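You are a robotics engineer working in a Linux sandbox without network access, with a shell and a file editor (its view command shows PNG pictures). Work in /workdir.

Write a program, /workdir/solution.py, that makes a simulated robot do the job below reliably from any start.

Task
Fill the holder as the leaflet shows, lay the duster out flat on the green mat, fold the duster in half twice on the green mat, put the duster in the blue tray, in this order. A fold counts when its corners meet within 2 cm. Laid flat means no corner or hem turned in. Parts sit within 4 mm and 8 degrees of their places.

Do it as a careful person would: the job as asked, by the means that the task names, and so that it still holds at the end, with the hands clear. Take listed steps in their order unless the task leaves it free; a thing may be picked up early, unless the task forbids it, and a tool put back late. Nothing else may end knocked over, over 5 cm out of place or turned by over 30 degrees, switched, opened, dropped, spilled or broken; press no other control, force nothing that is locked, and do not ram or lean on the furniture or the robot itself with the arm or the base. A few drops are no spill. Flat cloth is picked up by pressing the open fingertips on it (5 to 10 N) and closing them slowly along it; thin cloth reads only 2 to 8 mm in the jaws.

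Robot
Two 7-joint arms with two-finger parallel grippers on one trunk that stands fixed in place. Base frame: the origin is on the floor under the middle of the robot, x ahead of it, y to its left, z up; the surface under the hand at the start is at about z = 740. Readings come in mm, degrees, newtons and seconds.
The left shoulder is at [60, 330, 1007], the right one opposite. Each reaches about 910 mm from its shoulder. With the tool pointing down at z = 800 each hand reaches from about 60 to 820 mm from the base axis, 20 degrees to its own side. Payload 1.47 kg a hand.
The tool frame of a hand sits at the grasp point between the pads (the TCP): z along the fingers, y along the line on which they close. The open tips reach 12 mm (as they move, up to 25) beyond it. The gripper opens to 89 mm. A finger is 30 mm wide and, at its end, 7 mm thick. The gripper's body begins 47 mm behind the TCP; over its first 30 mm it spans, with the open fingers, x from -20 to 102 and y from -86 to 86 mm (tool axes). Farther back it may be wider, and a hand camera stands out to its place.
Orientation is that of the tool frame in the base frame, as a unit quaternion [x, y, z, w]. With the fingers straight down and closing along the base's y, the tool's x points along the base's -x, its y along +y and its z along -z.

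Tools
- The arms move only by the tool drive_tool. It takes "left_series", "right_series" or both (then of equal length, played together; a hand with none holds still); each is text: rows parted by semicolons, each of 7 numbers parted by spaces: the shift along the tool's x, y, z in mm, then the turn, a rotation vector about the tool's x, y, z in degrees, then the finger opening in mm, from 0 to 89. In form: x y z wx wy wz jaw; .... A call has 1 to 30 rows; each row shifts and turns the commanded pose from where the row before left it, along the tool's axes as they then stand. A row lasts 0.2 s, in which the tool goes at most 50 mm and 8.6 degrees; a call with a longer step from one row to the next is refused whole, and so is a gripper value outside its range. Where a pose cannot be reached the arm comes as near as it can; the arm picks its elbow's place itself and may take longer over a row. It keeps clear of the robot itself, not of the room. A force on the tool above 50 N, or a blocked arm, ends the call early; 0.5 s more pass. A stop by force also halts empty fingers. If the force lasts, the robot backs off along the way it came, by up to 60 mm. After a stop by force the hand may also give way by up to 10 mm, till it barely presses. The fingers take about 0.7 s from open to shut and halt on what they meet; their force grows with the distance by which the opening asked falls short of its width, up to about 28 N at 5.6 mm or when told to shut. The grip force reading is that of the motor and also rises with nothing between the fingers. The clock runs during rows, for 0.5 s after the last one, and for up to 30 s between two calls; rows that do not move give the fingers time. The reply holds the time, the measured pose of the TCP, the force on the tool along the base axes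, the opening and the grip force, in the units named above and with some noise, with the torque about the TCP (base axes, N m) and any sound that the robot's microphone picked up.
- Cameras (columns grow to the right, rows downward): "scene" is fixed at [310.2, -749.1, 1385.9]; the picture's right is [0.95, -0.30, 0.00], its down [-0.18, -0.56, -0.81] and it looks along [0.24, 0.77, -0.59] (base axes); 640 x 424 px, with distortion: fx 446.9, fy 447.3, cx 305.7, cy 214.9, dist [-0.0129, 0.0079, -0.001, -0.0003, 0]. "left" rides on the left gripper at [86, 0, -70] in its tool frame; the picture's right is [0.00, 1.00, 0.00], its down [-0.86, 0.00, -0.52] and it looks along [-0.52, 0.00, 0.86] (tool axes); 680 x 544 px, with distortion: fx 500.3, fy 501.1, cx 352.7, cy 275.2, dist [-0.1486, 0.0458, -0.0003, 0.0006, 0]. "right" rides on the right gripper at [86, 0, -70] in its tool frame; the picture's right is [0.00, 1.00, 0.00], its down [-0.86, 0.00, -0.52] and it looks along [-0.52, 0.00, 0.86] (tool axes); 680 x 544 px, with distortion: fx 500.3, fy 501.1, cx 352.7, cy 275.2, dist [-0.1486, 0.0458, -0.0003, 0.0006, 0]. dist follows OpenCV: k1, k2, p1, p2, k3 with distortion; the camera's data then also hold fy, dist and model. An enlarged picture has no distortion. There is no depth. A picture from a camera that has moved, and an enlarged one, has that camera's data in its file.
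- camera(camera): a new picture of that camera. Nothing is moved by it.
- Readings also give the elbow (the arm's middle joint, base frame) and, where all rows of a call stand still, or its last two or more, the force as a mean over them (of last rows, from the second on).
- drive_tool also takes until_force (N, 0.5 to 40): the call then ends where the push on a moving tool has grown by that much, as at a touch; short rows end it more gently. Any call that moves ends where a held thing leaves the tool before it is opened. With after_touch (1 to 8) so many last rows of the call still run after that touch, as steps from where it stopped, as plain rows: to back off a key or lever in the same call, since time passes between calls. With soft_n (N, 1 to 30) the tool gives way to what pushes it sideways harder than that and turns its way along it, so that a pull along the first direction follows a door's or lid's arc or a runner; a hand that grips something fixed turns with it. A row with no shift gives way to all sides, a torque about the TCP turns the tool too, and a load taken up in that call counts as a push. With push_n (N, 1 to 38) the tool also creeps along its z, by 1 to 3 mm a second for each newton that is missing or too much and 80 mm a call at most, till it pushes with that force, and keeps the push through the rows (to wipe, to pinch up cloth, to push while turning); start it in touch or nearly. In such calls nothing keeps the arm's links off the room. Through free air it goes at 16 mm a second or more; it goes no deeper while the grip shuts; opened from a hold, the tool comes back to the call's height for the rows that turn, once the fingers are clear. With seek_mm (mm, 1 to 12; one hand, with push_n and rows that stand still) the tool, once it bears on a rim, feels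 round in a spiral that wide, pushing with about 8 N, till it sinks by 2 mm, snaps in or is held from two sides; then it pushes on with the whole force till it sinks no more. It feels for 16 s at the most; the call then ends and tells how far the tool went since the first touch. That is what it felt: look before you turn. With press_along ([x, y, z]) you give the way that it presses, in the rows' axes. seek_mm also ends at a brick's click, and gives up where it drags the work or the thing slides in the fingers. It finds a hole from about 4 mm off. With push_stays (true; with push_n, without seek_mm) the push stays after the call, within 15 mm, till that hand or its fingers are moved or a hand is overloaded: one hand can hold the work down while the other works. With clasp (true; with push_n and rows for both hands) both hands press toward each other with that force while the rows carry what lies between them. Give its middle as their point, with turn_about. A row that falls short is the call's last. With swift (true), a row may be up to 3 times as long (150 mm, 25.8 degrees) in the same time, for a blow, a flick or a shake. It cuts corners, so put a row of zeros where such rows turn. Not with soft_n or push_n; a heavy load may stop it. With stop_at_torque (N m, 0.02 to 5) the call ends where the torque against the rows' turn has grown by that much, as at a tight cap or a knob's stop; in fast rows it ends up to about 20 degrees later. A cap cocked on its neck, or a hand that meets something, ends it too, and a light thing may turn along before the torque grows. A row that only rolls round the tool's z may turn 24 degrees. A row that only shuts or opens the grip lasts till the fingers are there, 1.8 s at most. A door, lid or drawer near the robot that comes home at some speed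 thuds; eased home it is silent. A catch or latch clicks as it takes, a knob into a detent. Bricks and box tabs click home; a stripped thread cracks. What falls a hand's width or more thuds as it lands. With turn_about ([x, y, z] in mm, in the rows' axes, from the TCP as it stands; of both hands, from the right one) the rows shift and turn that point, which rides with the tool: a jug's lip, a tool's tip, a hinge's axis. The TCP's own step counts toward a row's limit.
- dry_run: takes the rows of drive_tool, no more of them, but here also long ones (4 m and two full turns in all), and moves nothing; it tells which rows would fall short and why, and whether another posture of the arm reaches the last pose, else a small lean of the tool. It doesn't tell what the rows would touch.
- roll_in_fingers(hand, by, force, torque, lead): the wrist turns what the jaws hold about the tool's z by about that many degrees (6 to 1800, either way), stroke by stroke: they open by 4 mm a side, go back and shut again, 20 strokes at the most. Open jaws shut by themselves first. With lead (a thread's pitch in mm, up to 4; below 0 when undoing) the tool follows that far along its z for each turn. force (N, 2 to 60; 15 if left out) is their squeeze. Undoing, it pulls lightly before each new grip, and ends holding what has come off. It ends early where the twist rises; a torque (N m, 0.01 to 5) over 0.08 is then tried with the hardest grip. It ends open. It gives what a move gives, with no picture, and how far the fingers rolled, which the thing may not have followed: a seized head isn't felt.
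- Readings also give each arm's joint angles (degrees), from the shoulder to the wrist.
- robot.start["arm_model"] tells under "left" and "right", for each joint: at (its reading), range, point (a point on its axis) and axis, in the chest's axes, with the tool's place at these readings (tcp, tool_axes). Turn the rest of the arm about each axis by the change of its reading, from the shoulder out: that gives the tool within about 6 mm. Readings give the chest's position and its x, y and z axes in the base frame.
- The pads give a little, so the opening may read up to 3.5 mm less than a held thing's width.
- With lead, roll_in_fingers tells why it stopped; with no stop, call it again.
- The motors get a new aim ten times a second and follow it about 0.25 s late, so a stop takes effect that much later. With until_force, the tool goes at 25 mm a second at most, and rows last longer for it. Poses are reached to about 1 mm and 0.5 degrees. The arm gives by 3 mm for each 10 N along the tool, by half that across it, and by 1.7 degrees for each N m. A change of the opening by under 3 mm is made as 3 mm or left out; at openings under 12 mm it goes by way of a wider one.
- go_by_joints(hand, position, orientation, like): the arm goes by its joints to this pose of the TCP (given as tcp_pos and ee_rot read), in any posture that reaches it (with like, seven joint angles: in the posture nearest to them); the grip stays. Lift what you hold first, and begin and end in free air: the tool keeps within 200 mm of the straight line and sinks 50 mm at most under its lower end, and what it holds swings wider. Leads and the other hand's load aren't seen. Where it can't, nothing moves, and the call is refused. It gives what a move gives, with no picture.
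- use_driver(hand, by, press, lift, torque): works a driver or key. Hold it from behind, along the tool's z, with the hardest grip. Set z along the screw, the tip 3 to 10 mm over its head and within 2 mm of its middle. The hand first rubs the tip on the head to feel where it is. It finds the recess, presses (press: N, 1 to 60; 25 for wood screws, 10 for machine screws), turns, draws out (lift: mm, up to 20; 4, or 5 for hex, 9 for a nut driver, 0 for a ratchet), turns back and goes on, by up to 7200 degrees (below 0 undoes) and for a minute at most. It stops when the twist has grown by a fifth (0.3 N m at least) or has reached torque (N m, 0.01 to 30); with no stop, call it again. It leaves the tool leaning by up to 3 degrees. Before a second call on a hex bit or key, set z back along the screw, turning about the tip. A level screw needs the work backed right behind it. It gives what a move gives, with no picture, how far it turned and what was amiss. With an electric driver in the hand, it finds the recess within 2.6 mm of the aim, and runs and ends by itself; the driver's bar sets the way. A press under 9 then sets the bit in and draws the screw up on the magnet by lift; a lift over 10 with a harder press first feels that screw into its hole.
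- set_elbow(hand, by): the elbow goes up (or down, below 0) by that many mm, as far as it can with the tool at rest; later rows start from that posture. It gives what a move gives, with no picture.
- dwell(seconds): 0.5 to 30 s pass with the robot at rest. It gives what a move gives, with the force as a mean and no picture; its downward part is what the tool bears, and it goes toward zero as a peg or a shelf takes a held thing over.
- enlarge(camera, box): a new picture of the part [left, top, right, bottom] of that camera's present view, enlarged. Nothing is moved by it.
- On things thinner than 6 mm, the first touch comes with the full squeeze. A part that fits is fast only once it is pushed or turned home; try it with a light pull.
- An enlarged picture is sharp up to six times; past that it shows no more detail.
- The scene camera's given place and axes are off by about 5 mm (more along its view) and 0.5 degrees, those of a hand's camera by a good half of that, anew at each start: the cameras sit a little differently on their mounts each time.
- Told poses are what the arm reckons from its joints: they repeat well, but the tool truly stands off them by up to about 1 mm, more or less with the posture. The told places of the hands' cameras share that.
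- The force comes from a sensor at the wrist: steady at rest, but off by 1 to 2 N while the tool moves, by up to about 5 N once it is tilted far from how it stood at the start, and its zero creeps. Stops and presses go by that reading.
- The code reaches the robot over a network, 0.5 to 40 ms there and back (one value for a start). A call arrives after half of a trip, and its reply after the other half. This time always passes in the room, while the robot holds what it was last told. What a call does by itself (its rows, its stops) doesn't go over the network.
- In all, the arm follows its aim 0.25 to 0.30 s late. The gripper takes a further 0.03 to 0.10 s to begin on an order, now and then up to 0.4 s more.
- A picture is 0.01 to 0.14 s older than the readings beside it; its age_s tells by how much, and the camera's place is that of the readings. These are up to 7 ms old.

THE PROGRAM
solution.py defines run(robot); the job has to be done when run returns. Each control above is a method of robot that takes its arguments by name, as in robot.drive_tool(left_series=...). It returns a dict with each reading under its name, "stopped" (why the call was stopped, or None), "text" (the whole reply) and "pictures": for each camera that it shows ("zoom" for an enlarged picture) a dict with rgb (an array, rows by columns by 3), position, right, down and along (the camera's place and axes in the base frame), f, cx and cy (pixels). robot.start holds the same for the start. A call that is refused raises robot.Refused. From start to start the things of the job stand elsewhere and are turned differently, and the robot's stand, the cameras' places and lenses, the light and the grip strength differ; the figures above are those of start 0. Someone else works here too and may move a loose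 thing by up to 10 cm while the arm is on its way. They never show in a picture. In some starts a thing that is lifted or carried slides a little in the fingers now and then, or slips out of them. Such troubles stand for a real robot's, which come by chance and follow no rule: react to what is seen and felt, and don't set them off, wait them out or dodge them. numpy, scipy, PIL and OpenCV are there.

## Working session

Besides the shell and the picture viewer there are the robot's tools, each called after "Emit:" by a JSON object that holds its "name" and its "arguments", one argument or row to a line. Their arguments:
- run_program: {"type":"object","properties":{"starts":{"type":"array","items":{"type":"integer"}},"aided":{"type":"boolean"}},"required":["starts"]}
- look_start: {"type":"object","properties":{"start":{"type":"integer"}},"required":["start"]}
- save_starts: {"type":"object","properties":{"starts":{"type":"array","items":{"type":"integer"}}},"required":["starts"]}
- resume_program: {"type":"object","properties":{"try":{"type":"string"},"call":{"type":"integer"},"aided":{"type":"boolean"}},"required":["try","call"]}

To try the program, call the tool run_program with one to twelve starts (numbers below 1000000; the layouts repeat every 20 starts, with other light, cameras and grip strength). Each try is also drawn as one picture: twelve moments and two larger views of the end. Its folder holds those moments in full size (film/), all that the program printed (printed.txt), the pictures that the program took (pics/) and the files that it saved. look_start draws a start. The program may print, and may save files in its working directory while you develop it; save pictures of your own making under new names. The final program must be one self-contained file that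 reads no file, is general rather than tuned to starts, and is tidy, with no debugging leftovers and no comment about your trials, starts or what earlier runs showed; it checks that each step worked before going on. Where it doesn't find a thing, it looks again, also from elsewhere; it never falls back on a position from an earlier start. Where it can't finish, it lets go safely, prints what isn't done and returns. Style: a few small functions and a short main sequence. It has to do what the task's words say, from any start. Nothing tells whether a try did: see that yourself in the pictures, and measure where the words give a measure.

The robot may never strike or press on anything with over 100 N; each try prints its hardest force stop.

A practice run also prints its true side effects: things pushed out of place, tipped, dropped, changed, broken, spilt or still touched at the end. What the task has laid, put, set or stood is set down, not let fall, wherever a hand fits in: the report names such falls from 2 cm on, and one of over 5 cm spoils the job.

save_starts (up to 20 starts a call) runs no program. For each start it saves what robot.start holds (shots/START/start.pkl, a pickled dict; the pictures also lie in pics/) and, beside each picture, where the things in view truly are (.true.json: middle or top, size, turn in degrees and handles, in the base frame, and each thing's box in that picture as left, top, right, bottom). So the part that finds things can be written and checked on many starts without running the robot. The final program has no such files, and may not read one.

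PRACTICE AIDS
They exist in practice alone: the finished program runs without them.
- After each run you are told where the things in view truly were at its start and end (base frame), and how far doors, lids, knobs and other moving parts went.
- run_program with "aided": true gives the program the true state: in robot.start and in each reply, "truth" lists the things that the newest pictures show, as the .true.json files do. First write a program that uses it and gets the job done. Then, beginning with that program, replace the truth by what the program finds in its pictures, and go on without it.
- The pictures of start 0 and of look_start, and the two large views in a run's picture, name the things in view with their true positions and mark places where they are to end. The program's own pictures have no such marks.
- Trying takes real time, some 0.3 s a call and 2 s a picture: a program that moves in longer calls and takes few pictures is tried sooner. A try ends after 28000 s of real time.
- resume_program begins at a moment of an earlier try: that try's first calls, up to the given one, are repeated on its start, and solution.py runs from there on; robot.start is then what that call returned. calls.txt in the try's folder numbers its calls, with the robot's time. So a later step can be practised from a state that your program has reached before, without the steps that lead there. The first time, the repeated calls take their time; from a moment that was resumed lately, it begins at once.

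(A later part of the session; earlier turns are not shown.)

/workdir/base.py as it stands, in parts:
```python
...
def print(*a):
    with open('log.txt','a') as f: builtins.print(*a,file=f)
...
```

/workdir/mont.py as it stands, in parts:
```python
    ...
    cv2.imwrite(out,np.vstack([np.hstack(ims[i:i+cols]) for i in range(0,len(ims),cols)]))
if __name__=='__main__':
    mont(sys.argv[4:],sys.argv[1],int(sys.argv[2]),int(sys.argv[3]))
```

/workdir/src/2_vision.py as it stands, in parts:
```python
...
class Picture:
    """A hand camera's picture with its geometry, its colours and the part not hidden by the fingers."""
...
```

```bash
cd /workdir; grep -v "  mv" runs/006_start23/log.txt | cut -c1-260 | head -50
```

```text
  11   7.0 #4 fit_flat (pic1 pic2) mat ([496.0,-45.0,742.0] 0 (340 340)) -> (([491.9,-45.6,741.4] -0.02 (340 340)) 0.58)
  15   8.9 #7 fit_flat (pic1 pic2 pic3 pic4) blue ([568.0,-267.0,760.0] 6 (190 190)) -> (([569.0,-267.4,760.0] 4.74 (190 190)) 0.77)
  19   8.9 #7 find_part (pic1 pic2 pic3 pic4) spray bottle arr(57605, 3) ([0.0,0.0,1.0]) -> (([463.4,72.0,741.9] [0.01,-0.02,1.0]) 0.61)
  19   8.9 #7 find_part (pic1 pic2 pic3 pic4) glue stick arr(57605, 3) ([0.0,0.0,1.0]) -> (([548.4,-22.9,742.0] [0.0,-0.0,1.0]) 0.61)
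  20   8.9 #7 find_part (pic1 pic2 pic3 pic4) grease pot arr(57605, 3) ([0.0,0.0,1.0]) -> (([500.2,-99.3,741.9] [-0.0,0.0,1.0]) 0.63)
  24   8.9 #7 find_part (pic1 pic2 pic3 pic4) oil bottle arr(57605, 3) ([0.0,0.0,1.0]) -> (([368.3,135.8,742.0] [0.0,0.01,1.0]) 0.36)
  64   8.9 #7 find_part (pic1 pic2 pic3 pic4) oil bottle arr(57605, 3) ([-0.0,-0.0,-1.0] [1.0,0.0,0.0] [0.98,0.21,0.0] [0.91,0.41,0.0] [0.81,0.59,0.0] [0.67,0.74,0.0] [0.5,0.87,0.0] [0.31,0.95,0.0]) -> (([373.9,135.3,840.0] [-0.0,-0.0,-1.0]) 0.17)
  65   8.9 #7 find_part (pic1 pic2 pic3 pic4) nozzle tube arr(57605, 3) ([0.0,0.0,1.0]) -> (([636.6,99.4,741.9] [-0.0,-0.0,1.0]) 0.62)
  66   8.9 #7 fit_flat (pic1 pic2 pic3 pic4) wood ([715.0,-6.0,768.0] 276 (232 58)) ((56 14.80) (97 8.80) (3 22.80) (-47 11.80) (-92 17.80)) -> (([711.1,-6.2,767.6] 276.24 (232 58)) 0.56)
  66   8.9 #7 fit_flat (pic1 pic2 pic3 pic4) wood ([715.0,-6.0,768.0] 456 (232 58)) ((56 14.80) (97 8.80) (3 22.80) (-47 11.80) (-92 17.80)) -> (([715.5,-6.3,767.8] 453.32 (232 58)) 0.29)
  66   8.9 #7 see_holder (pic1 pic2 pic3 pic4) -> True
  97  40.5 #10 fit_flat (pic3 pic4 pic5 pic6) blue ([568.0,-267.0,760.0] 6 (190 190)) -> (([569.3,-267.1,760.2] 4.74 (190 190)) 0.74)
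  99  40.5 #10 find_part (pic3 pic4 pic5 pic6) spray bottle arr(57605, 3) ([0.0,0.0,1.0]) -> (([471.2,71.2,742.0] [0.01,-0.0,1.0]) 0.59)
 137  40.5 #10 find_part (pic3 pic4 pic5 pic6) spray bottle arr(57605, 3) ([-0.0,-0.0,-1.0] [1.0,0.0,0.0] [0.98,0.21,0.0] [0.91,0.41,0.0] [0.81,0.59,0.0] [0.67,0.74,0.0] [0.5,0.87,0.0] [0.31,0.95,0.0]) -> (([346.0,-243.7,757.5] [-0.92,0.4,0.02]) 0.29)
 138  40.5 #10 find_part (pic3 pic4 pic5 pic6) glue stick arr(57605, 3) ([0.0,0.0,1.0]) -> (([548.7,-22.8,741.9] [0.0,-0.0,1.0]) 0.60)
 141  40.5 #10 find_part (pic3 pic4 pic5 pic6) glue stick arr(57605, 3) ([-0.0,-0.0,-1.0] [1.0,0.0,0.0] [0.98,0.21,0.0] [0.91,0.41,0.0] [0.81,0.59,0.0] [0.67,0.74,0.0] [0.5,0.87,0.0] [0.31,0.95,0.0]) -> (([549.0,-22.6,829.9] [-0.0,-0.0,-1.0]) 0.36)
 141  40.5 #10 find_part (pic3 pic4 pic5 pic6) grease pot arr(57605, 3) ([0.0,0.0,1.0]) -> (([500.3,-99.1,742.0] [0.0,0.0,1.0]) 0.66)
 142  40.5 #10 find_part (pic3 pic4 pic5 pic6) oil bottle arr(57605, 3) ([0.0,0.0,1.0]) -> (([368.7,135.6,742.0] [0.0,0.01,1.0]) 0.42)
 178  40.5 #10 find_part (pic3 pic4 pic5 pic6) oil bottle arr(57605, 3) ([-0.0,-0.0,-1.0] [1.0,0.0,0.0] [0.98,0.21,0.0] [0.91,0.41,0.0] [0.81,0.59,0.0] [0.67,0.74,0.0] [0.5,0.87,0.0] [0.31,0.95,0.0]) -> (([374.2,134.4,840.0] [0.0,-0.0,-1.0]) 0.27)
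 178  40.5 #10 find_part (pic3 pic4 pic5 pic6) nozzle tube arr(57605, 3) ([0.0,0.0,1.0]) -> (([644.1,100.0,741.9] [-0.0,0.0,1.0]) 0.66)
 179  40.5 #10 fit_flat (pic3 pic4 pic5 pic6) wood ([715.0,-6.0,768.0] 276 (232 58)) ((56 14.80) (97 8.80) (3 22.80) (-47 11.80) (-92 17.80)) -> (([711.9,-5.7,767.0] 276.25 (232 58)) 0.57)
 179  40.5 #10 fit_flat (pic3 pic4 pic5 pic6) wood ([715.0,-6.0,768.0] 456 (232 58)) ((56 14.80) (97 8.80) (3 22.80) (-47 11.80) (-92 17.80)) -> (([715.8,-5.7,767.6] 453.50 (232 58)) 0.28)
 179  40.5 #10 see_holder (pic3 pic4 pic5 pic6) -> True
 180  40.5 #10 plan_transfer spray bottle [701.9,85.7,748.0] -> (-10.76 left 56 [468.0,73.1,820.3,150.0,-20.0,0.0] [698.0,87.1,826.3,160.0,-20.0,0.0])
 212  72.7 #12 find_part (pic7) spray bottle arr(6561, 3) ([0.0,0.0,1.0]) -> (([470.3,64.4,742.0] [0.0,-0.0,1.0]) 0.21)
 213  72.7 #12 find_part (pic7) spray bottle arr(6561, 3) ([-0.0,-0.0,-1.0] [1.0,0.0,0.0] [0.98,0.21,0.0] [0.91,0.41,0.0] [0.81,0.59,0.0] [0.67,0.74,0.0] [0.5,0.87,0.0] [0.31,0.95,0.0]) -> (([461.4,7.9,750.3] [0.05,0.99,0.13]) 0.18)
 213  72.7 #12 seat spray bottle -> None
 218  75.3 #15 fit_flat (pic8 pic9) blue ([571.0,-267.0,760.0] 3 (190 190)) -> (([569.3,-267.6,760.1] 4.70 (190 190)) 0.80)
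 219  75.3 #15 find_part (pic8 pic9) spray bottle arr(57605, 3) ([0.0,0.0,1.0]) -> (([463.8,71.7,741.9] [0.01,-0.02,1.0]) 0.60)
 236  75.3 #15 find_part (pic8 pic9) spray bottle arr(57605, 3) ([-0.0,-0.0,-1.0] [1.0,0.0,0.0] [0.98,0.21,0.0] [0.91,0.41,0.0] [0.81,0.59,0.0] [0.67,0.74,0.0] [0.5,0.87,0.0] [0.31,0.95,0.0]) -> (([346.4,-242.9,757.9] [-0.92,0.4,0.02]) 0.30)
 236  75.3 #15 find_part (pic8 pic9) glue stick arr(57605, 3) ([0.0,0.0,1.0]) -> (([548.8,-23.1,742.0] [0.0,-0.0,1.0]) 0.62)
 236  75.3 #15 find_part (pic8 pic9) grease pot arr(57605, 3) ([0.0,0.0,1.0]) -> (([500.4,-99.5,742.0] [0.0,0.0,1.0]) 0.63)
 238  75.3 #15 find_part (pic8 pic9) oil bottle arr(57605, 3) ([0.0,0.0,1.0]) -> (([368.5,135.9,742.0] [0.0,0.0,1.0]) 0.45)
 250  75.3 #15 find_part (pic8 pic9) oil bottle arr(57605, 3) ([-0.0,-0.0,-1.0] [1.0,0.0,0.0] [0.98,0.21,0.0] [0.91,0.41,0.0] [0.81,0.59,0.0] [0.67,0.74,0.0] [0.5,0.87,0.0] [0.31,0.95,0.0]) -> (([374.1,134.5,840.0] [0.0,-0.0,-1.0]) 0.29)
 251  75.3 #15 find_part (pic8 pic9) nozzle tube arr(57605, 3) ([0.0,0.0,1.0]) -> (([643.8,99.9,742.0] [-0.0,0.0,1.0]) 0.66)
 251  75.3 #15 fit_flat (pic8 pic9) wood ([715.0,-6.0,768.0] 276 (232 58)) ((56 14.80) (97 8.80) (3 22.80) (-47 11.80) (-92 17.80)) -> (([715.2,-4.9,767.5] 273.65 (232 58)) 0.46)
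 251  75.3 #15 fit_flat (pic8 pic9) wood ([715.0,-6.0,768.0] 456 (232 58)) ((56 14.80) (97 8.80) (3 22.80) (-47 11.80) (-92 17.80)) -> (([715.4,-6.7,767.9] 453.47 (232 58)) 0.28)
 251  75.3 #15 see_holder (pic8 pic9) -> True
 252  75.3 #15 plan_transfer spray bottle [709.3,86.9,748.5] -> (-10.74 left 56 [460.8,72.7,820.2,150.0,-20.0,0.0] [705.4,88.3,826.8,160.0,-20.0,0.0])
 283 107.3 #17 find_part (pic10) spray bottle arr(6561, 3) ([0.0,0.0,1.0]) -> (([470.6,61.6,742.0] [-0.0,-0.0,1.0]) 0.15)
 283 107.3 #17 find_part (pic10) spray bottle arr(6561, 3) ([-0.0,-0.0,-1.0] [1.0,0.0,0.0] [0.98,0.21,0.0] [0.91,0.41,0.0] [0.81,0.59,0.0] [0.67,0.74,0.0] [0.5,0.87,0.0] [0.31,0.95,0.0]) -> (([482.1,5.2,766.5] [-0.19,0.98,-0.11]) 0.17)
 283 107.3 #17 seat spray bottle -> None
 289 110.0 #20 fit_flat (pic11 pic12) blue ([571.0,-267.0,760.0] 3 (190 190)) -> (([569.3,-267.6,760.1] 4.75 (190 190)) 0.73)
 290 110.0 #20 find_part (pic11 pic12) spray bottle arr(57605, 3) ([0.0,0.0,1.0]) -> (([463.6,71.5,742.0] [0.01,-0.01,1.0]) 0.60)
 307 110.0 #20 find_part (pic11 pic12) spray bottle arr(57605, 3) ([-0.0,-0.0,-1.0] [1.0,0.0,0.0] [0.98,0.21,0.0] [0.91,0.41,0.0] [0.81,0.59,0.0] [0.67,0.74,0.0] [0.5,0.87,0.0] [0.31,0.95,0.0]) -> (([347.3,-245.4,759.6] [-0.9,0.43,-0.01]) 0.28)
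 308 110.0 #20 find_part (pic11 pic12) glue stick arr(57605, 3) ([0.0,0.0,1.0]) -> (([548.7,-23.1,742.0] [0.0,-0.0,1.0]) 0.63)
 308 110.0 #20 find_part (pic11 pic12) grease pot arr(57605, 3) ([0.0,0.0,1.0]) -> (([500.4,-99.5,742.0] [0.0,0.0,1.0]) 0.64)
 309 110.0 #20 find_part (pic11 pic12) oil bottle arr(57605, 3) ([0.0,0.0,1.0]) -> (([368.5,135.7,742.0] [0.0,0.0,1.0]) 0.45)
 323 110.0 #20 find_part (pic11 pic12) oil bottle arr(57605, 3) ([-0.0,-0.0,-1.0] [1.0,0.0,0.0] [0.98,0.21,0.0] [0.91,0.41,0.0] [0.81,0.59,0.0] [0.67,0.74,0.0] [0.5,0.87,0.0] [0.31,0.95,0.0]) -> (([374.1,134.5,840.0] [-0.0,-0.0,-1.0]) 0.30)
 323 110.0 #20 find_part (pic11 pic12) nozzle tube arr(57605, 3) ([0.0,0.0,1.0]) -> (([643.8,99.9,742.0] [-0.0,0.0,1.0]) 0.66)
```

```bash
cd /workdir; grep -n "" runs/006_start20/log.txt | awk '/nozzle/ && /plan_transfer/ && !s {s=1} s' | cut -c1-240 | head -70
```

```text
128: 197 103.2 #70 plan_transfer nozzle tube [706.0,-51.5,749.0] -> (6.69 right 38 [576.3,80.5,805.6,220.0,-20.0,0.0] [703.9,-55.0,812.3,240.0,-20.0,0.0])
129: 201 106.1 #71   mv l [429.9,400.2,1059.8,-179.8,-14.9,-0.1] F [-0.3,0.0,0.2] w 88.30 q [17,-35,-23,135,-13,63,1]
130: 201 106.1 #71   mv r [583.7,86.6,926.2,-139.7,-31.2,-0.1] F [0.1,-0.1,0.0] w 88.80 q [61,25,-24,105,26,22,-20]
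131: 202 106.1 #72 find_part (pic23) nozzle tube arr(6561, 3) ([0.0,0.0,1.0]) -> (([578.8,81.2,742.0] [-0.0,0.0,1.0]) 0.74)
132: 204 107.6 #73   mv l [429.9,400.1,1059.8,179.6,-14.9,-0.2] F [-0.1,0.0,0.2] w 37.90 q [17,-35,-23,135,-13,63,0]
133: 204 107.6 #73   mv r [575.3,79.1,838.5,-140.1,-20.1,-0.1] F [0.2,-0.1,-0.1] w 37.60 q [58,35,-22,100,25,28,-18]
134: 206 109.4 #74   mv r [575.8,79.2,805.9,-140.1,-20.2,-0.0] F [0.6,0.4,-0.2] w 37.60 q [58,38,-21,101,29,25,-21] until_force
135: 208 111.1 #75   mv r [575.7,78.5,806.5,-140.1,-19.9,0.1] F [0.4,0.3,0.0] w 16.10 q [58,38,-21,100,28,26,-21]
136: 208 111.1 #75 take right nozzle tube 38 [575.7,78.6,805.3,220.0,-20.0,0.0] 34 -> True
137: 209 111.1 #76 see_held right nozzle tube ([-17.8,0.0,60.9] [0.34,-0.0,-0.94]) pic24 0.20 -> (([-17.3,1.9,61.0] [0.34,0.0,-0.94]) 0.84)
138: 214 114.2 #77   mv r [704.9,-55.1,860.1,-119.9,-19.8,0.0] F [-0.1,0.6,-0.3] w 16.10 q [32,42,-16,80,33,47,-59]
139: 216 114.2 #78 fit_flat (pic25) wood ([737.3,40.3,768.0] 251.13 (232 58)) ((97 8.80)) 2.00 (7 3 1.20 1.20) -> (([737.7,41.1,772.2] 251.23 (232 58)) 0.84)
140: 216 114.2 #78 aim_at_hole right nozzle tube -> (pic25 [705.8,-51.8,768.0])
141: 216 114.2 #78 see_held right nozzle tube ([-17.3,1.9,61.0] [0.34,0.0,-0.94]) pic25 0.50 -> (([-10.2,-0.3,62.6] [0.22,0.05,-0.97]) 0.87)
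142: 219 115.7 #79   mv r [704.1,-55.6,845.7,-120.0,-12.7,0.0] F [-0.2,0.1,-0.2] w 16.10 q [34,47,-19,73,27,54,-53] until_force
143: 220 115.7 #80 fit_flat (pic26) wood ([737.0,40.0,768.0] 251.23 (232 58)) ((97 8.80)) 2.00 (7 3 1.20 1.20) -> (([738.1,41.2,772.2] 251.20 (232 58)) 0.79)
144: 220 115.7 #80 aim_at_hole right nozzle tube -> (pic26 [705.9,-52.0,768.0])
145: 220 115.7 #80 see_held right nozzle tube ([-10.2,-0.3,62.6] [0.22,0.05,-0.97]) pic26 0.50 -> (([-3.1,-0.1,62.9] [0.1,0.05,-0.99]) 0.89)
146: 222 117.2 #81   mv r [704.1,-54.3,834.4,-120.0,-6.1,0.1] F [-0.1,-0.1,-0.5] w 16.10 q [34,53,-21,63,23,62,-48] until_force
147: 224 118.1 #82   mv r [704.4,-54.1,833.5,-120.0,-6.0,-0.0] F [-0.4,-0.1,1.2] w 16.10 q [34,53,-21,63,23,62,-48] until_force
148: 224 118.1 #82   mv touch
149: 228 120.3 #83   mv r [704.9,-54.3,833.5,-120.1,-5.9,-0.3] F [0.3,0.9,3.2] w 16.10 q [34,54,-20,62,23,63,-48] push_n press_along
150: 231 121.4 #84   mv r [703.5,-55.5,850.2,-119.9,-5.9,0.1] F [0.3,-0.2,-0.3] w 16.10 q [34,52,-21,62,22,64,-48]
151: 232 121.4 #85 fit_flat (pic27) wood ([737.2,39.8,768.0] 251.20 (232 58)) ((97 8.80)) 2.00 (7 3 1.20 1.20) -> (([738.3,41.6,772.1] 251.20 (232 58)) 0.89)
152: 232 121.4 #85 aim_at_hole right nozzle tube -> (pic27 [706.1,-51.8,768.0])
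153: 232 121.4 #85 see_held right nozzle tube ([-3.1,-0.1,62.9] [0.1,0.05,-0.99]) pic27 0.50 -> (([-2.1,2.9,62.8] [0.09,0.01,-1.0]) 0.31)
154: 234 122.8 #86   mv r [704.5,-54.4,844.7,-119.9,-6.0,0.0] F [0.5,0.2,-0.1] w 16.10 q [34,53,-20,62,22,64,-48] until_force
155: 236 122.8 #87 fit_flat (pic28) wood ([737.3,40.0,768.0] 251.20 (232 58)) ((97 8.80)) 2.00 (7 3 1.20 1.20) -> (([738.5,41.5,772.0] 251.20 (232 58)) 0.84)
156: 236 122.8 #87 aim_at_hole right nozzle tube -> (pic28 [706.2,-52.1,768.0])
157: 236 122.8 #87 see_held right nozzle tube ([-3.1,-0.1,62.9] [0.1,0.05,-0.99]) pic28 0.50 -> (([3.0,1.0,62.4] [0.01,0.04,-1.0]) 0.44)
158: 238 124.3 #88   mv r [703.5,-55.4,833.7,-120.3,-0.1,0.1] F [0.1,0.2,0.1] w 16.10 q [33,59,-21,52,19,72,-44] until_force
159: 240 125.2 #89   mv r [703.6,-54.4,833.3,-120.3,-0.0,0.0] F [-0.3,-0.3,0.5] w 16.10 q [33,59,-21,51,19,72,-44] until_force
160: 240 125.2 #89   mv touch
161: 244 127.4 #90   mv r [704.8,-53.8,833.2,-119.7,-0.5,0.0] F [-0.1,-0.6,3.0] w 16.10 q [33,59,-21,52,19,72,-44] push_n press_along
162: 246 128.5 #91   mv r [703.2,-54.6,850.1,-120.2,-0.4,-0.0] F [0.4,0.0,0.2] w 16.10 q [33,58,-21,51,19,74,-44]
163: 248 128.5 #92 fit_flat (pic29) wood ([737.4,39.8,768.0] 251.20 (232 58)) ((97 8.80)) 2.00 (7 3 1.20 1.20) -> (([738.5,41.6,771.9] 251.16 (232 58)) 0.89)
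164: 248 128.5 #92 aim_at_hole right nozzle tube -> (pic29 [706.1,-52.0,768.0])
165: 248 128.5 #92 see_held right nozzle tube ([3.0,1.0,62.4] [0.01,0.04,-1.0]) pic29 0.50 -> (([6.7,3.1,61.6] [-0.05,0.01,-1.0]) 0.30)
166: 250 129.8 #93   mv r [703.1,-54.5,844.2,-120.2,-0.4,-0.2] F [0.3,0.3,-0.2] w 16.10 q [33,58,-21,51,19,73,-44] until_force
167: 251 129.8 #94 fit_flat (pic30) wood ([737.4,39.8,768.0] 251.16 (232 58)) ((97 8.80)) 2.00 (7 3 1.20 1.20) -> (([738.5,41.5,772.0] 251.16 (232 58)) 0.84)
168: 251 129.8 #94 aim_at_hole right nozzle tube -> (pic30 [706.0,-52.2,768.0])
169: 251 129.8 #94 see_held right nozzle tube ([3.0,1.0,62.4] [0.01,0.04,-1.0]) pic30 0.50 -> (([2.3,4.0,62.3] [0.01,-0.01,-1.0]) 0.37)
170: 254 131.2 #95   mv r [703.3,-54.7,833.3,-119.7,0.2,0.0] F [0.5,0.0,-0.1] w 16.10 q [33,59,-21,51,19,72,-44] until_force
171: 256 132.3 #96   mv r [703.6,-55.0,833.4,-119.7,-0.5,-0.1] F [0.6,0.2,0.5] w 16.10 q [33,58,-21,52,19,71,-44] until_force
172: 256 132.3 #96   mv touch
173: 260 134.4 #97   mv r [703.9,-54.8,833.1,-119.7,-0.4,-0.0] F [-0.5,-0.1,4.0] w 16.10 q [33,59,-21,52,19,71,-44] push_n press_along
174: 289 148.2 #98   mv r [701.7,-66.2,804.4,-119.3,1.1,1.5] F [0.4,-0.4,0.6] w 16.10 q [34,58,-20,58,17,66,-45] push_n press_along seek_mm
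175: 289 148.2 #98   STOP stopped in row 4 (right hand): it sank and bears again, or is held from two sides; the commanded pose is now the measured one
176: 289 148.2 #98   NOTE {the right tool went since the first touch:[-2.2, -11.6, -28.9]}
177: 289 148.2 #98 insert right nozzle tube ([-17.3,1.9,61.0] [0.34,0.0,-0.94]) [703.9,-55.0,812.3,240.0,-20.0,0.0] -> True
178: 291 149.3 #99   mv r [701.7,-66.2,804.3,-119.3,1.1,1.5] F [0.2,0.0,0.3] w 24.00 q [34,58,-20,58,17,66,-45]
179: 292 150.5 #100   mv r [701.9,-66.1,874.2,-119.2,1.0,1.5] F [-0.2,-0.2,-0.1] w 24.00 q [32,55,-20,52,15,75,-44]
180: 292 150.5 #100 seat nozzle tube -> None
181: 296 153.8 #101   mv l [609.1,169.2,965.8,-179.7,-30.9,0.1] F [-0.1,0.6,0.4] w 88.30 q [24,4,-6,125,-22,24,36]
182: 296 153.8 #101   mv r [609.6,-89.9,965.0,180.0,-30.6,-0.1] F [-0.1,0.4,0.3] w 88.80 q [73,13,-49,118,-8,26,34]
183: 299 153.8 #103 fit_flat (pic31 pic32) wood ([739.0,42.0,768.0] 251.16 (232 58)) () -> (([737.7,40.1,767.9] 251.44 (232 58)) 0.74)
184: 299 153.8 #103 see_holder (pic31 pic32) -> False
185: 299 153.8 #103 find_part (pic31 pic32) spray bottle arr(25, 3) ([0.0,0.0,1.0]) -> (([769.8,127.2,749.0] [-0.01,0.0,1.0]) 0.53)
186: 299 153.8 #103 find_part (pic31 pic32) spray bottle arr(25, 3) ([0.0,0.0,1.0]) -> (([761.4,131.2,767.9] [-0.02,0.0,1.0]) 0.42)
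187: 299 153.8 #103 find_part (pic31 pic32) nozzle tube arr(25, 3) ([0.0,0.0,1.0]) -> (([701.5,-56.4,749.0] [-0.0,-0.0,1.0]) 0.24)
188: 299 153.8 #103 find_part (pic31 pic32) nozzle tube arr(25, 3) ([0.0,0.0,1.0]) -> (([698.5,-58.8,768.0] [-0.0,-0.0,1.0]) 0.25)
189: 299 153.8 #103 find_part (pic31 pic32) oil bottle arr(25, 3) ([0.0,0.0,1.0]) -> (([722.8,-13.0,749.0] [0.0,-0.0,1.0]) 0.36)
190: 299 153.8 #103 find_part (pic31 pic32) oil bottle arr(25, 3) ([0.0,0.0,1.0]) -> (([718.0,-18.2,767.9] [-0.0,-0.01,1.0]) 0.33)
191: 299 153.8 #103 find_part (pic31 pic32) grease pot arr(25, 3) ([0.0,0.0,1.0]) -> (([737.7,38.5,749.4] [0.0,-0.0,1.0]) 0.71)
192: 300 153.8 #103 find_part (pic31 pic32) grease pot arr(25, 3) ([0.0,0.0,1.0]) -> (([732.4,32.4,768.0] [0.0,-0.0,1.0]) 0.32)
193: 300 153.8 #103 find_part (pic31 pic32) glue stick arr(25, 3) ([0.0,0.0,1.0]) -> (([753.2,83.3,749.3] [0.0,0.01,1.0]) 0.62)
194: 300 153.8 #103 find_part (pic31 pic32) glue stick arr(25, 3) ([0.0,0.0,1.0]) -> (([752.5,84.3,767.9] [0.0,-0.0,1.0]) 0.40)
195: 300 153.8 #103 check_holder -> None
196: 303 156.5 #104   mv l [541.9,163.9,1106.2,179.9,-31.2,0.1] F [-0.4,0.6,0.2] w 88.30 q [26,-15,-3,121,-17,46,32]
197: 303 156.5 #104   mv r [541.2,-157.8,1105.7,-180.0,-31.2,0.1] F [0.2,0.3,0.2] w 88.80 q [78,-22,-46,119,-39,54,48]
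```

```bash
cd /workdir; cat > pk.py <<'E'
import pickle, cv2, numpy as np, sys
def load(run):
    out = {}
    with open(f'/workdir/runs/{run}/pics.pkl','rb') as f:
        while True:
            try: d = pickle.load(f)
            except EOFError: break
            out[d['n']] = d
    return out
def rgb(d): return cv2.imdecode(d['shot']['rgb'], 1)[:, :, ::-1].copy()
def pic(d):
    import solution as S
    shot = dict(d['shot']); shot['rgb'] = rgb(d)
    p = S.Picture(shot, d['white'], d['pose'], d['jaw']); p.n = d['n']; p.raw = shot['rgb']; p.truth = d['truth']; p.pose = d['pose']; p.jaw = d['jaw']
    return p
def sheet(ims, cols, width, out):
    ims = [cv2.resize(i, (width, int(width * i.shape[0] / i.shape[1])), interpolation=cv2.INTER_AREA) for i in ims]
    h = max(i.shape[0] for i in ims)
    ims = [np.pad(i, ((0, h - i.shape[0]), (0, 0), (0, 0))) for i in ims]
    while len(ims) % cols: ims.append(np.zeros_like(ims[0]))
    cv2.imwrite(out, np.vstack([np.hstack(ims[k:k + cols]) for k in range(0, len(ims), cols)])[:, :, ::-1])
if __name__ == '__main__':
    cols, width = int(sys.argv[1]), int(sys.argv[2]); ims = []
    for a in sys.argv[3:]:
        if 'start' in a: D = load(a); tag = a; continue
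        lo, _, hi = a.partition('-')
        for n in range(int(lo), int(hi or lo) + 1):
            if n not in D: continue
            im = rgb(D[n]); cv2.putText(im, f'{tag[9:]} p{n}', (5, 30), 0, 1, (255, 0, 0), 2); ims.append(im)
    sheet(ims, cols, width, '/workdir/v/a.jpg')
E
python3 pk.py 3 600 006_start23 3 7 006_start20 24 25 26 31
```

```text
(no output)
```

View /workdir/v/a.jpg

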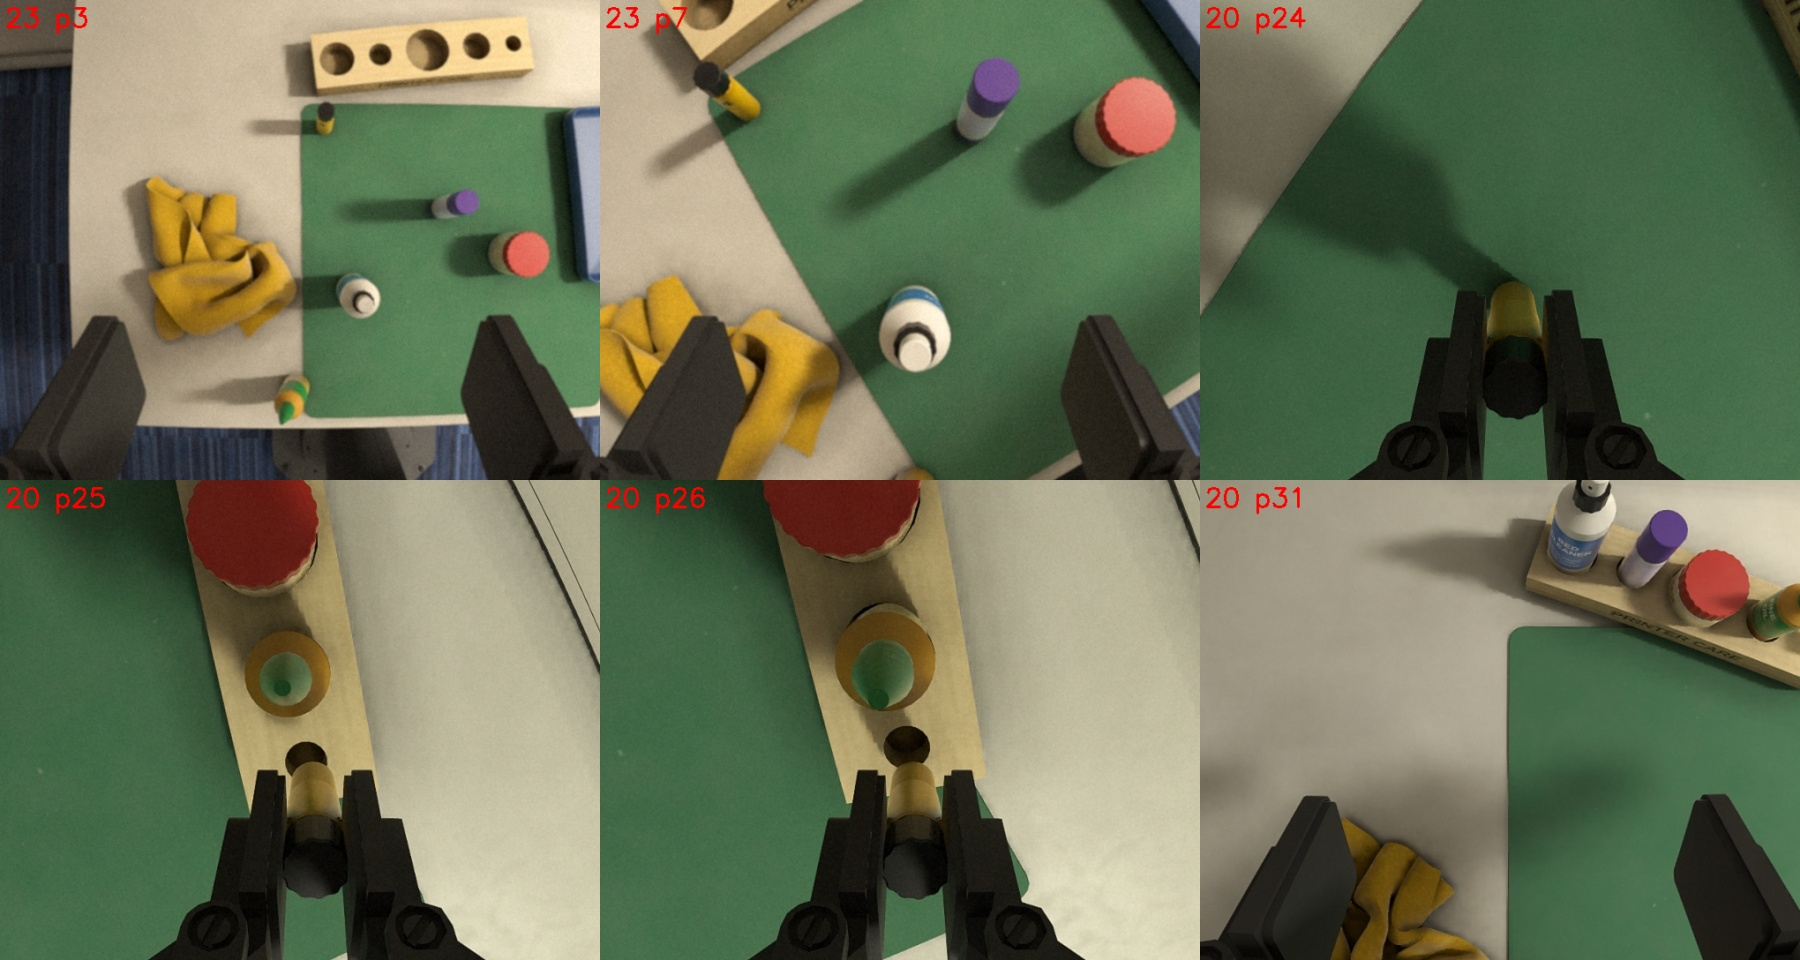

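```bash
cd /workdir; for s in 21 30 33 39; do echo == $s; grep -E "see_held|insert|take|STOP|turn_up" runs/006_start$s/log.txt | sed -E 's/\(\[[-0-9.,]*\] \[[-0-9.,]*\]\) pic/pic/' | cut -c1-150 | head -34; done
```

```text
== 21
  89  45.2 #22 take right spray bottle 56 [594.0,44.0,820.3,210.0,-20.0,0.0] 69 -> True
  90  45.2 #23 see_held right spray bottle pic12 0.20 -> (([-25.0,-1.4,74.5] [0.37,-0.03,-0.93]) 0.47)
  95  47.6 #25 see_held right spray bottle pic13 0.50 -> (([-26.3,-1.9,76.2] [0.37,-0.03,-0.93]) 0.53)
  99  49.2 #27 see_held right spray bottle pic14 0.50 -> (([-26.9,-1.7,77.3] [0.37,-0.03,-0.93]) 0.51)
 106  53.4 #29 insert right spray bottle ([-25.0,-1.4,74.5] [0.37,-0.03,-0.93]) [633.1,-81.4,827.1,200.0,-20.0,0.0] -> True
 121  63.7 #36 take right glue stick 44 [542.4,161.4,827.3,230.0,-20.0,0.0] 36 -> True
 122  63.7 #37 see_held right glue stick pic16 0.20 -> (([-26.8,-2.9,81.1] [0.36,0.0,-0.93]) 0.76)
 132  67.8 #39 see_held right glue stick pic17 0.50 -> (([-24.2,-1.4,82.3] [0.32,-0.0,-0.95]) 0.55)
 136  69.4 #41 see_held right glue stick pic18 0.50 -> (([-24.0,-0.8,82.7] [0.32,-0.0,-0.95]) 0.46)
 148  75.9 #46 see_held right glue stick pic19 0.50 -> (([-24.0,-1.2,82.8] [0.32,-0.01,-0.95]) 0.45)
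 151  77.3 #48 see_held right glue stick pic20 0.50 -> (([-24.6,-1.1,82.8] [0.32,-0.0,-0.95]) 0.47)
 165  83.9 #53 see_held right glue stick pic21 0.50 -> (([-24.1,-1.0,83.3] [0.31,-0.01,-0.95]) 0.51)
 169  85.3 #55 see_held right glue stick pic22 0.50 -> (([-24.6,-1.0,83.1] [0.32,-0.0,-0.95]) 0.46)
 177  89.5 #57 insert right glue stick ([-26.8,-2.9,81.1] [0.36,0.0,-0.93]) [643.1,-128.8,834.3,280.0,-20.0,0.0] -> True
 194 100.8 #64 take right grease pot 66 [311.8,105.8,795.8,240.0,-8.0,0.0] 28 -> True
 195 100.8 #65 see_held right grease pot pic24 0.20 -> (([-7.2,-2.5,53.5] [0.15,0.0,-0.99]) 0.54)
 205 105.7 #67 see_held right grease pot pic25 0.50 -> (([-4.6,-4.9,56.2] [0.06,0.04,-1.0]) 0.40)
 209 107.2 #69 see_held right grease pot pic26 0.50 -> (([-5.8,-5.2,57.4] [0.07,0.05,-1.0]) 0.51)
 222 113.6 #74 see_held right grease pot pic27 0.50 -> (([-5.7,-5.2,57.5] [0.07,0.06,-1.0]) 0.51)
 226 114.8 #76 see_held right grease pot pic28 0.50 -> (([-7.2,-4.8,58.4] [0.08,0.05,-1.0]) 0.52)
 233 119.0 #78 insert right grease pot ([-7.2,-2.5,53.5] [0.15,0.0,-0.99]) [643.7,-177.0,802.9,230.0,-8.0,0.0] -> True
 252 130.7 #85 take right oil bottle 50 [465.1,27.1,801.2,210.0,-20.0,0.0] 72 -> True
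 253 130.7 #86 see_held right oil bottle pic30 0.20 -> (([-18.7,-4.0,56.5] [0.38,0.0,-0.93]) 0.39)
 261 134.5 #88 see_held right oil bottle pic31 0.50 -> (([-18.5,-3.6,57.6] [0.37,0.02,-0.93]) 0.27)
 265 136.2 #90 see_held right oil bottle pic32 0.50 -> (([-18.5,-3.8,57.7] [0.37,0.02,-0.93]) 0.26)
 276 142.4 #95 see_held right oil bottle pic33 0.50 -> (([-18.1,-3.7,58.0] [0.37,0.02,-0.93]) 0.26)
 279 143.8 #97 see_held right oil bottle pic34 0.50 -> (([-18.7,-3.5,57.7] [0.37,0.01,-0.93]) 0.25)
 290 149.9 #102 see_held right oil bottle pic35 0.50 -> (([-18.3,-4.0,57.6] [0.37,0.02,-0.93]) 0.22)
 293 151.4 #104 see_held right oil bottle pic36 0.50 -> (([-18.1,-3.7,57.8] [0.37,0.02,-0.93]) 0.23)
 336 174.3 #110 see_held right oil bottle pic37 0.50 -> (([-21.0,-3.1,56.3] [0.41,0.01,-0.91]) 0.32)
 339 175.6 #112 see_held right oil bottle pic38 0.50 -> (([-18.8,-3.6,57.6] [0.38,0.02,-0.93]) 0.22)
 379 198.5 #117 insert right oil bottle ([-18.7,-4.0,56.5] [0.38,0.0,-0.93]) [650.6,-232.2,808.3,260.0,-20.0,0.0] -> False
 393 206.0 #121 see_held right oil bottle pic40 0.50 -> (([-19.5,-3.8,57.3] [0.38,0.02,-0.92]) 0.26)
 398 207.8 #123 see_held right oil bottle pic41 0.50 -> (([-18.7,-2.9,57.8] [0.37,0.01,-0.93]) 0.27)
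== 30
 405 203.0 #102 take left spray bottle 56 [543.6,31.3,820.3,150.0,-20.0,0.0] 69 -> True
 407 203.0 #103 see_held left spray bottle pic60 0.20 -> (([-24.2,0.5,74.9] [0.37,-0.02,-0.93]) 0.47)
 413 205.8 #105 see_held left spray bottle pic61 0.50 -> (([-25.1,0.2,77.1] [0.36,-0.02,-0.93]) 0.45)
 417 207.4 #107 see_held left spray bottle pic62 0.50 -> (([-25.8,0.2,78.5] [0.36,-0.02,-0.93]) 0.48)
 425 211.6 #109 insert left spray bottle ([-24.2,0.5,74.9] [0.37,-0.02,-0.93]) [654.9,153.0,827.5,160.0,-20.0,0.0] -> True
 440 221.7 #116 take left glue stick 44 [600.4,-6.1,827.2,150.0,-20.0,0.0] 36 -> True
 441 221.7 #117 see_held left glue stick pic64 0.20 -> (([-26.2,0.1,81.4] [0.37,-0.02,-0.93]) 0.82)
 448 225.4 #119 see_held left glue stick pic65 0.50 -> (([-23.8,0.4,83.3] [0.34,-0.02,-0.94]) 0.63)
 452 227.2 #121 see_held left glue stick pic66 0.50 -> (([-24.0,0.4,84.4] [0.33,-0.02,-0.94]) 0.68)
 463 233.2 #126 see_held left glue stick pic67 0.50 -> (([-24.2,0.2,84.4] [0.33,-0.02,-0.94]) 0.67)
 467 234.3 #128 see_held left glue stick pic68 0.50 -> (([-24.7,0.2,85.1] [0.33,-0.01,-0.94]) 0.67)
 479 240.6 #133 see_held left glue stick pic69 0.50 -> (([-24.8,-0.4,85.3] [0.33,-0.01,-0.95]) 0.63)
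 483 241.9 #135 see_held left glue stick pic70 0.50 -> (([-24.9,-0.1,85.4] [0.33,-0.01,-0.95]) 0.63)
 502 252.1 #139   STOP stopped in row 4 (left hand): it sank and bears again, or is held from two sides; the commanded pose is now the measured one
 502 252.1 #139 insert left glue stick ([-26.2,0.1,81.4] [0.37,-0.02,-0.93]) [660.1,199.5,834.3,90.0,-20.0,0.0] -> True
 517 262.6 #146 take left grease pot 66 [540.6,-51.9,795.7,140.0,-8.0,0.0] 28 -> True
 519 262.6 #147 see_held left grease pot pic72 0.20 -> (([-7.2,-0.9,53.4] [0.16,-0.0,-0.99]) 0.51)
 528 266.8 #149 see_held left grease pot pic73 0.50 -> (([-8.5,-0.4,57.4] [0.13,-0.0,-0.99]) 0.66)
 532 268.3 #151 see_held left grease pot pic74 0.50 -> (([-8.5,-0.8,58.4] [0.13,-0.0,-0.99]) 0.77)
 546 274.8 #156 see_held left grease pot pic75 0.50 -> (([-8.8,-0.7,58.4] [0.13,-0.0,-0.99]) 0.78)
 550 275.9 #158 see_held left grease pot pic76 0.50 -> (([-9.1,-0.8,58.6] [0.13,-0.0,-0.99]) 0.80)
 557 280.1 #160 insert left grease pot ([-7.2,-0.9,53.4] [0.16,-0.0,-0.99]) [656.5,243.0,802.9,130.0,-8.0,0.0] -> True
 579 294.3 #167 take left oil bottle 50 [700.8,-58.9,801.3,150.0,-20.0,0.0] 72 -> True
 580 294.3 #168 see_held left oil bottle pic78 0.20 -> (([-17.7,-0.9,57.0] [0.37,-0.01,-0.93]) 0.46)
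 591 299.1 #170 see_held left oil bottle pic79 0.50 -> (([-19.3,-1.9,57.3] [0.38,0.0,-0.92]) 0.35)
 595 300.8 #172 see_held left oil bottle pic80 0.50 -> (([-14.5,-1.2,59.1] [0.33,-0.01,-0.95]) 0.36)
 603 304.9 #174 insert left oil bottle ([-17.7,-0.9,57.0] [0.37,-0.01,-0.93]) [658.2,292.1,808.3,250.0,-20.0,0.0] -> True
 624 316.6 #181 take left nozzle tube 38 [584.8,92.6,805.2,160.0,-20.0,0.0] 34 -> True
 625 316.6 #182 see_held left nozzle tube pic82 0.20 -> (([-18.1,-0.4,60.8] [0.38,-0.02,-0.93]) 0.53)
 634 320.6 #184 see_held left nozzle tube pic83 0.50 -> (([-18.2,-0.2,61.1] [0.38,-0.03,-0.93]) 0.37)
 639 322.3 #186 see_held left nozzle tube pic84 0.50 -> (([-18.0,-0.5,61.1] [0.38,-0.03,-0.93]) 0.53)
 645 326.2 #188 insert left nozzle tube ([-18.1,-0.4,60.8] [0.38,-0.02,-0.93]) [656.6,346.0,812.3,90.0,-20.0,0.0] -> True
== 33
 458 236.3 #97 take left spray bottle 56 [359.8,-91.4,820.3,130.0,-20.0,0.0] 69 -> True
 460 236.3 #98 see_held left spray bottle pic57 0.20 -> (([-24.1,1.3,74.9] [0.36,-0.01,-0.93]) 0.58)
 465 238.6 #100 see_held left spray bottle pic58 0.50 -> (([-24.3,1.7,75.8] [0.35,-0.01,-0.94]) 0.52)
 470 240.4 #102 see_held left spray bottle pic59 0.50 -> (([-24.7,1.2,75.8] [0.35,-0.01,-0.94]) 0.50)
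 477 244.6 #104 insert left spray bottle ([-24.1,1.3,74.9] [0.36,-0.01,-0.93]) [510.2,-104.7,827.6,140.0,-20.0,0.0] -> True
 496 256.6 #111 take right glue stick 44 [434.9,117.3,827.9,230.0,-8.0,0.0] 36 -> True
 497 256.6 #112 see_held right glue stick pic61 0.20 -> (([-11.4,-2.6,84.9] [0.16,-0.01,-0.99]) 0.81)
 505 260.4 #114 see_held right glue stick pic62 0.50 -> (([-11.2,-2.1,84.1] [0.17,-0.01,-0.99]) 0.68)
 510 262.2 #116 see_held right glue stick pic63 0.50 -> (([-11.2,-2.7,84.1] [0.17,-0.01,-0.99]) 0.64)
 516 266.2 #118 insert right glue stick ([-11.4,-2.6,84.9] [0.16,-0.01,-0.99]) [545.3,-76.8,834.9,230.0,-8.0,0.0] -> True
 533 277.8 #125 take left grease pot 66 [508.4,182.1,795.8,160.0,-8.0,0.0] 28 -> True
 535 277.8 #126 see_held left grease pot pic65 0.20 -> (([-4.7,0.8,54.4] [0.09,-0.01,-1.0]) 0.51)
 542 281.3 #128 see_held left grease pot pic66 0.50 -> (([-7.2,-0.1,55.3] [0.12,0.0,-0.99]) 0.64)
 547 283.1 #130 see_held left grease pot pic67 0.50 -> (([-7.4,-0.1,55.8] [0.13,-0.0,-0.99]) 0.70)
 555 288.2 #133 insert left grease pot ([-4.7,0.8,54.4] [0.09,-0.01,-1.0]) [575.7,-39.7,802.9,190.0,-8.0,0.0] -> True
 576 301.5 #140 take right oil bottle 50 [328.0,92.1,801.3,180.0,-20.0,0.0] 72 -> True
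 578 301.5 #141 see_held right oil bottle pic69 0.20 -> (([-18.8,-2.4,56.4] [0.38,-0.0,-0.93]) 0.48)
 586 305.1 #143 see_held right oil bottle pic70 0.50 -> (([-18.7,-3.2,56.5] [0.38,0.01,-0.93]) 0.34)
 591 306.9 #145 see_held right oil bottle pic71 0.50 -> (([-18.0,-2.9,57.3] [0.37,-0.0,-0.93]) 0.32)
 601 312.0 #148 insert right oil bottle ([-18.8,-2.4,56.4] [0.38,-0.0,-0.93]) [611.9,-2.8,808.3,210.0,-20.0,0.0] -> True
 621 324.0 #155 take right nozzle tube 38 [285.4,93.3,805.8,240.0,-8.0,0.0] 34 -> True
 622 324.0 #156 see_held right nozzle tube pic73 0.20 -> (([-9.2,-2.9,63.3] [0.16,-0.01,-0.99]) 0.75)
 633 328.3 #158 see_held right nozzle tube pic74 0.50 -> (([-10.2,-3.1,63.5] [0.17,-0.0,-0.99]) 0.75)
 638 330.1 #160 see_held right nozzle tube pic75 0.50 -> (([-1.3,-2.8,63.5] [0.04,-0.02,-1.0]) 0.68)
 652 336.2 #165 see_held right nozzle tube pic76 0.50 -> (([-10.2,-2.9,63.6] [0.16,-0.0,-0.99]) 0.73)
 657 337.8 #167 see_held right nozzle tube pic77 0.50 -> (([-3.3,-2.8,64.0] [0.06,-0.02,-1.0]) 0.71)
 670 344.1 #172 see_held right nozzle tube pic78 0.50 -> (([-10.4,-3.0,64.2] [0.16,-0.01,-0.99]) 0.77)
 674 345.2 #174 see_held right nozzle tube pic79 0.50 -> (([-3.1,-3.5,64.2] [0.05,-0.01,-1.0]) 0.79)
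 731 368.4 #180 see_held right nozzle tube pic80 0.50 -> (([-12.4,-2.8,64.1] [0.18,-0.0,-0.98]) 0.74)
 735 369.7 #182 see_held right nozzle tube pic81 0.50 -> (([-4.9,-2.4,64.7] [0.08,-0.02,-1.0]) 0.66)
 787 393.1 #187 insert right nozzle tube ([-9.2,-2.9,63.3] [0.16,-0.01,-0.99]) [641.2,30.3,812.9,220.0,-8.0,0.0] -> False
 831 418.1 #203 take right nozzle tube 38 [419.1,4.0,805.8,220.0,-8.0,0.0] 34 -> True
 833 418.1 #204 see_held right nozzle tube pic87 0.20 -> (([-9.5,-3.1,63.2] [0.16,-0.01,-0.99]) 0.73)
 842 422.7 #206 insert right nozzle tube ([-9.5,-3.1,63.2] [0.16,-0.01,-0.99]) [549.7,-387.1,812.9,180.0,-8.0,0.0] -> False
== 39
  60  26.9 #12 take left spray bottle 56 [378.0,-171.7,820.3,120.0,-20.0,0.0] 69 -> True
  61  26.9 #13 see_held left spray bottle pic6 0.20 -> (([-24.2,0.0,74.9] [0.36,-0.01,-0.93]) 0.57)
  66  29.5 #15 see_held left spray bottle pic7 0.50 -> (([-24.4,-0.2,76.5] [0.35,-0.01,-0.94]) 0.56)
  70  31.0 #17 see_held left spray bottle pic8 0.50 -> (([-24.3,-0.1,76.5] [0.35,-0.01,-0.94]) 0.52)
  75  35.0 #19 insert left spray bottle ([-24.2,0.0,74.9] [0.36,-0.01,-0.93]) [558.1,-154.7,826.1,140.0,-20.0,0.0] -> True
  90  45.5 #26 take left glue stick 44 [479.0,78.2,827.3,150.0,-20.0,0.0] 36 -> True
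  91  45.5 #27 see_held left glue stick pic10 0.20 -> (([-25.0,-0.9,81.7] [0.36,0.0,-0.93]) 0.82)
 100  49.2 #29 see_held left glue stick pic11 0.50 -> (([-25.3,-1.0,81.4] [0.35,0.01,-0.94]) 0.72)
 104  50.9 #31 see_held left glue stick pic12 0.50 -> (([-23.1,-1.4,83.3] [0.32,0.01,-0.95]) 0.67)
 116  56.8 #36 see_held left glue stick pic13 0.50 -> (([-24.1,-0.7,83.6] [0.32,0.01,-0.95]) 0.63)
 119  57.9 #38 see_held left glue stick pic14 0.50 -> (([-24.3,-1.0,83.9] [0.32,0.01,-0.95]) 0.67)
 132  63.9 #43 see_held left glue stick pic15 0.50 -> (([-25.2,-1.0,83.5] [0.33,0.01,-0.94]) 0.65)
 135  65.0 #45 see_held left glue stick pic16 0.50 -> (([-25.1,-1.2,83.5] [0.33,0.01,-0.94]) 0.67)
 182  88.0 #51 see_held left glue stick pic17 0.50 -> (([-31.5,-1.1,80.9] [0.43,0.01,-0.9]) 0.63)
 186  89.3 #53 see_held left glue stick pic18 0.50 -> (([-31.5,-1.0,80.5] [0.43,0.0,-0.9]) 0.71)
 193  93.3 #55 insert left glue stick ([-25.0,-0.9,81.7] [0.36,0.0,-0.93]) [569.1,-106.9,834.3,90.0,-20.0,0.0] -> True
 209 104.0 #62 take left grease pot 66 [350.8,-66.5,795.8,100.0,-8.0,0.0] 28 -> True
 211 104.0 #63 see_held left grease pot pic20 0.20 -> (([-7.0,-0.5,53.7] [0.14,0.0,-0.99]) 0.49)
 218 107.3 #65 see_held left grease pot pic21 0.50 -> (([-6.9,-1.3,56.0] [0.11,0.01,-0.99]) 0.61)
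 222 108.8 #67 see_held left grease pot pic22 0.50 -> (([-6.0,-1.1,58.9] [0.07,0.01,-1.0]) 0.66)
 229 112.6 #69 insert left grease pot ([-7.0,-0.5,53.7] [0.14,0.0,-0.99]) [577.2,-60.9,802.9,120.0,-8.0,0.0] -> True
 246 124.7 #76 take left oil bottle 50 [272.3,-105.3,801.3,120.0,-20.0,0.0] 72 -> True
 247 124.7 #77 see_held left oil bottle pic24 0.20 -> (([-17.6,-0.8,56.8] [0.37,0.0,-0.93]) 0.62)
 255 128.7 #79 see_held left oil bottle pic25 0.50 -> (([-18.5,-0.7,56.6] [0.38,0.0,-0.93]) 0.50)
 259 130.3 #81 see_held left oil bottle pic26 0.50 -> (([-18.1,-0.6,56.6] [0.38,0.0,-0.93]) 0.53)
 266 134.1 #83 insert left oil bottle ([-17.6,-0.8,56.8] [0.37,0.0,-0.93]) [589.7,-6.2,808.3,90.0,-20.0,0.0] -> True
 280 144.3 #90 take left nozzle tube 38 [357.8,0.7,805.2,100.0,-20.0,0.0] 34 -> True
 281 144.3 #91 see_held left nozzle tube pic28 0.20 -> (([-17.7,-1.0,60.9] [0.34,-0.01,-0.94]) 0.68)
 289 148.0 #93 see_held left nozzle tube pic29 0.50 -> (([-18.1,-0.9,61.2] [0.34,-0.01,-0.94]) 0.40)
 293 149.7 #95 see_held left nozzle tube pic30 0.50 -> (([-13.6,-0.4,62.2] [0.27,-0.02,-0.96]) 0.64)
 304 155.7 #100 see_held left nozzle tube pic31 0.50 -> (([-6.5,-1.6,63.4] [0.16,-0.02,-0.99]) 0.52)
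 307 157.0 #102 see_held left nozzle tube pic32 0.50 -> (([0.4,-1.3,63.7] [0.05,-0.03,-1.0]) 0.58)
 319 163.0 #107 see_held left nozzle tube pic33 0.50 -> (([1.9,-0.0,63.8] [0.01,-0.04,-1.0]) 0.25)
 323 164.3 #109 see_held left nozzle tube pic34 0.50 -> (([-0.1,2.3,64.0] [0.04,-0.08,-1.0]) 0.27)
```

```bash
cd /workdir; cat > t4.py <<'E'
import pk, numpy as np
for s in (20,21,23,30,33,39):
    D = pk.load(f'006_start{s}'); last = {}
    print('==', s)
    for n, d in D.items():
        for k, t in d['truth'].items():
            if 'holder' in k or 'tray' in k or 'duster' in k:
                p = np.array(t.get('middle', t.get('top')))
                if k in last and np.linalg.norm(p - last[k]) > 2: print(n, d['clock'], k, last[k], p, t.get('turn'))
                last[k] = p
E
python3 t4.py
```

```text
== 20Traceback (most recent call last):
  File "/workdir/t4.py", line 9, in <module>
    if k in last and np.linalg.norm(p - last[k]) > 2: print(n, d['clock'], k, last[k], p, t.get('turn'))
                                    ~~^~~~~~~~~
TypeError: unsupported operand type(s) for -: 'NoneType' and 'NoneType'
```

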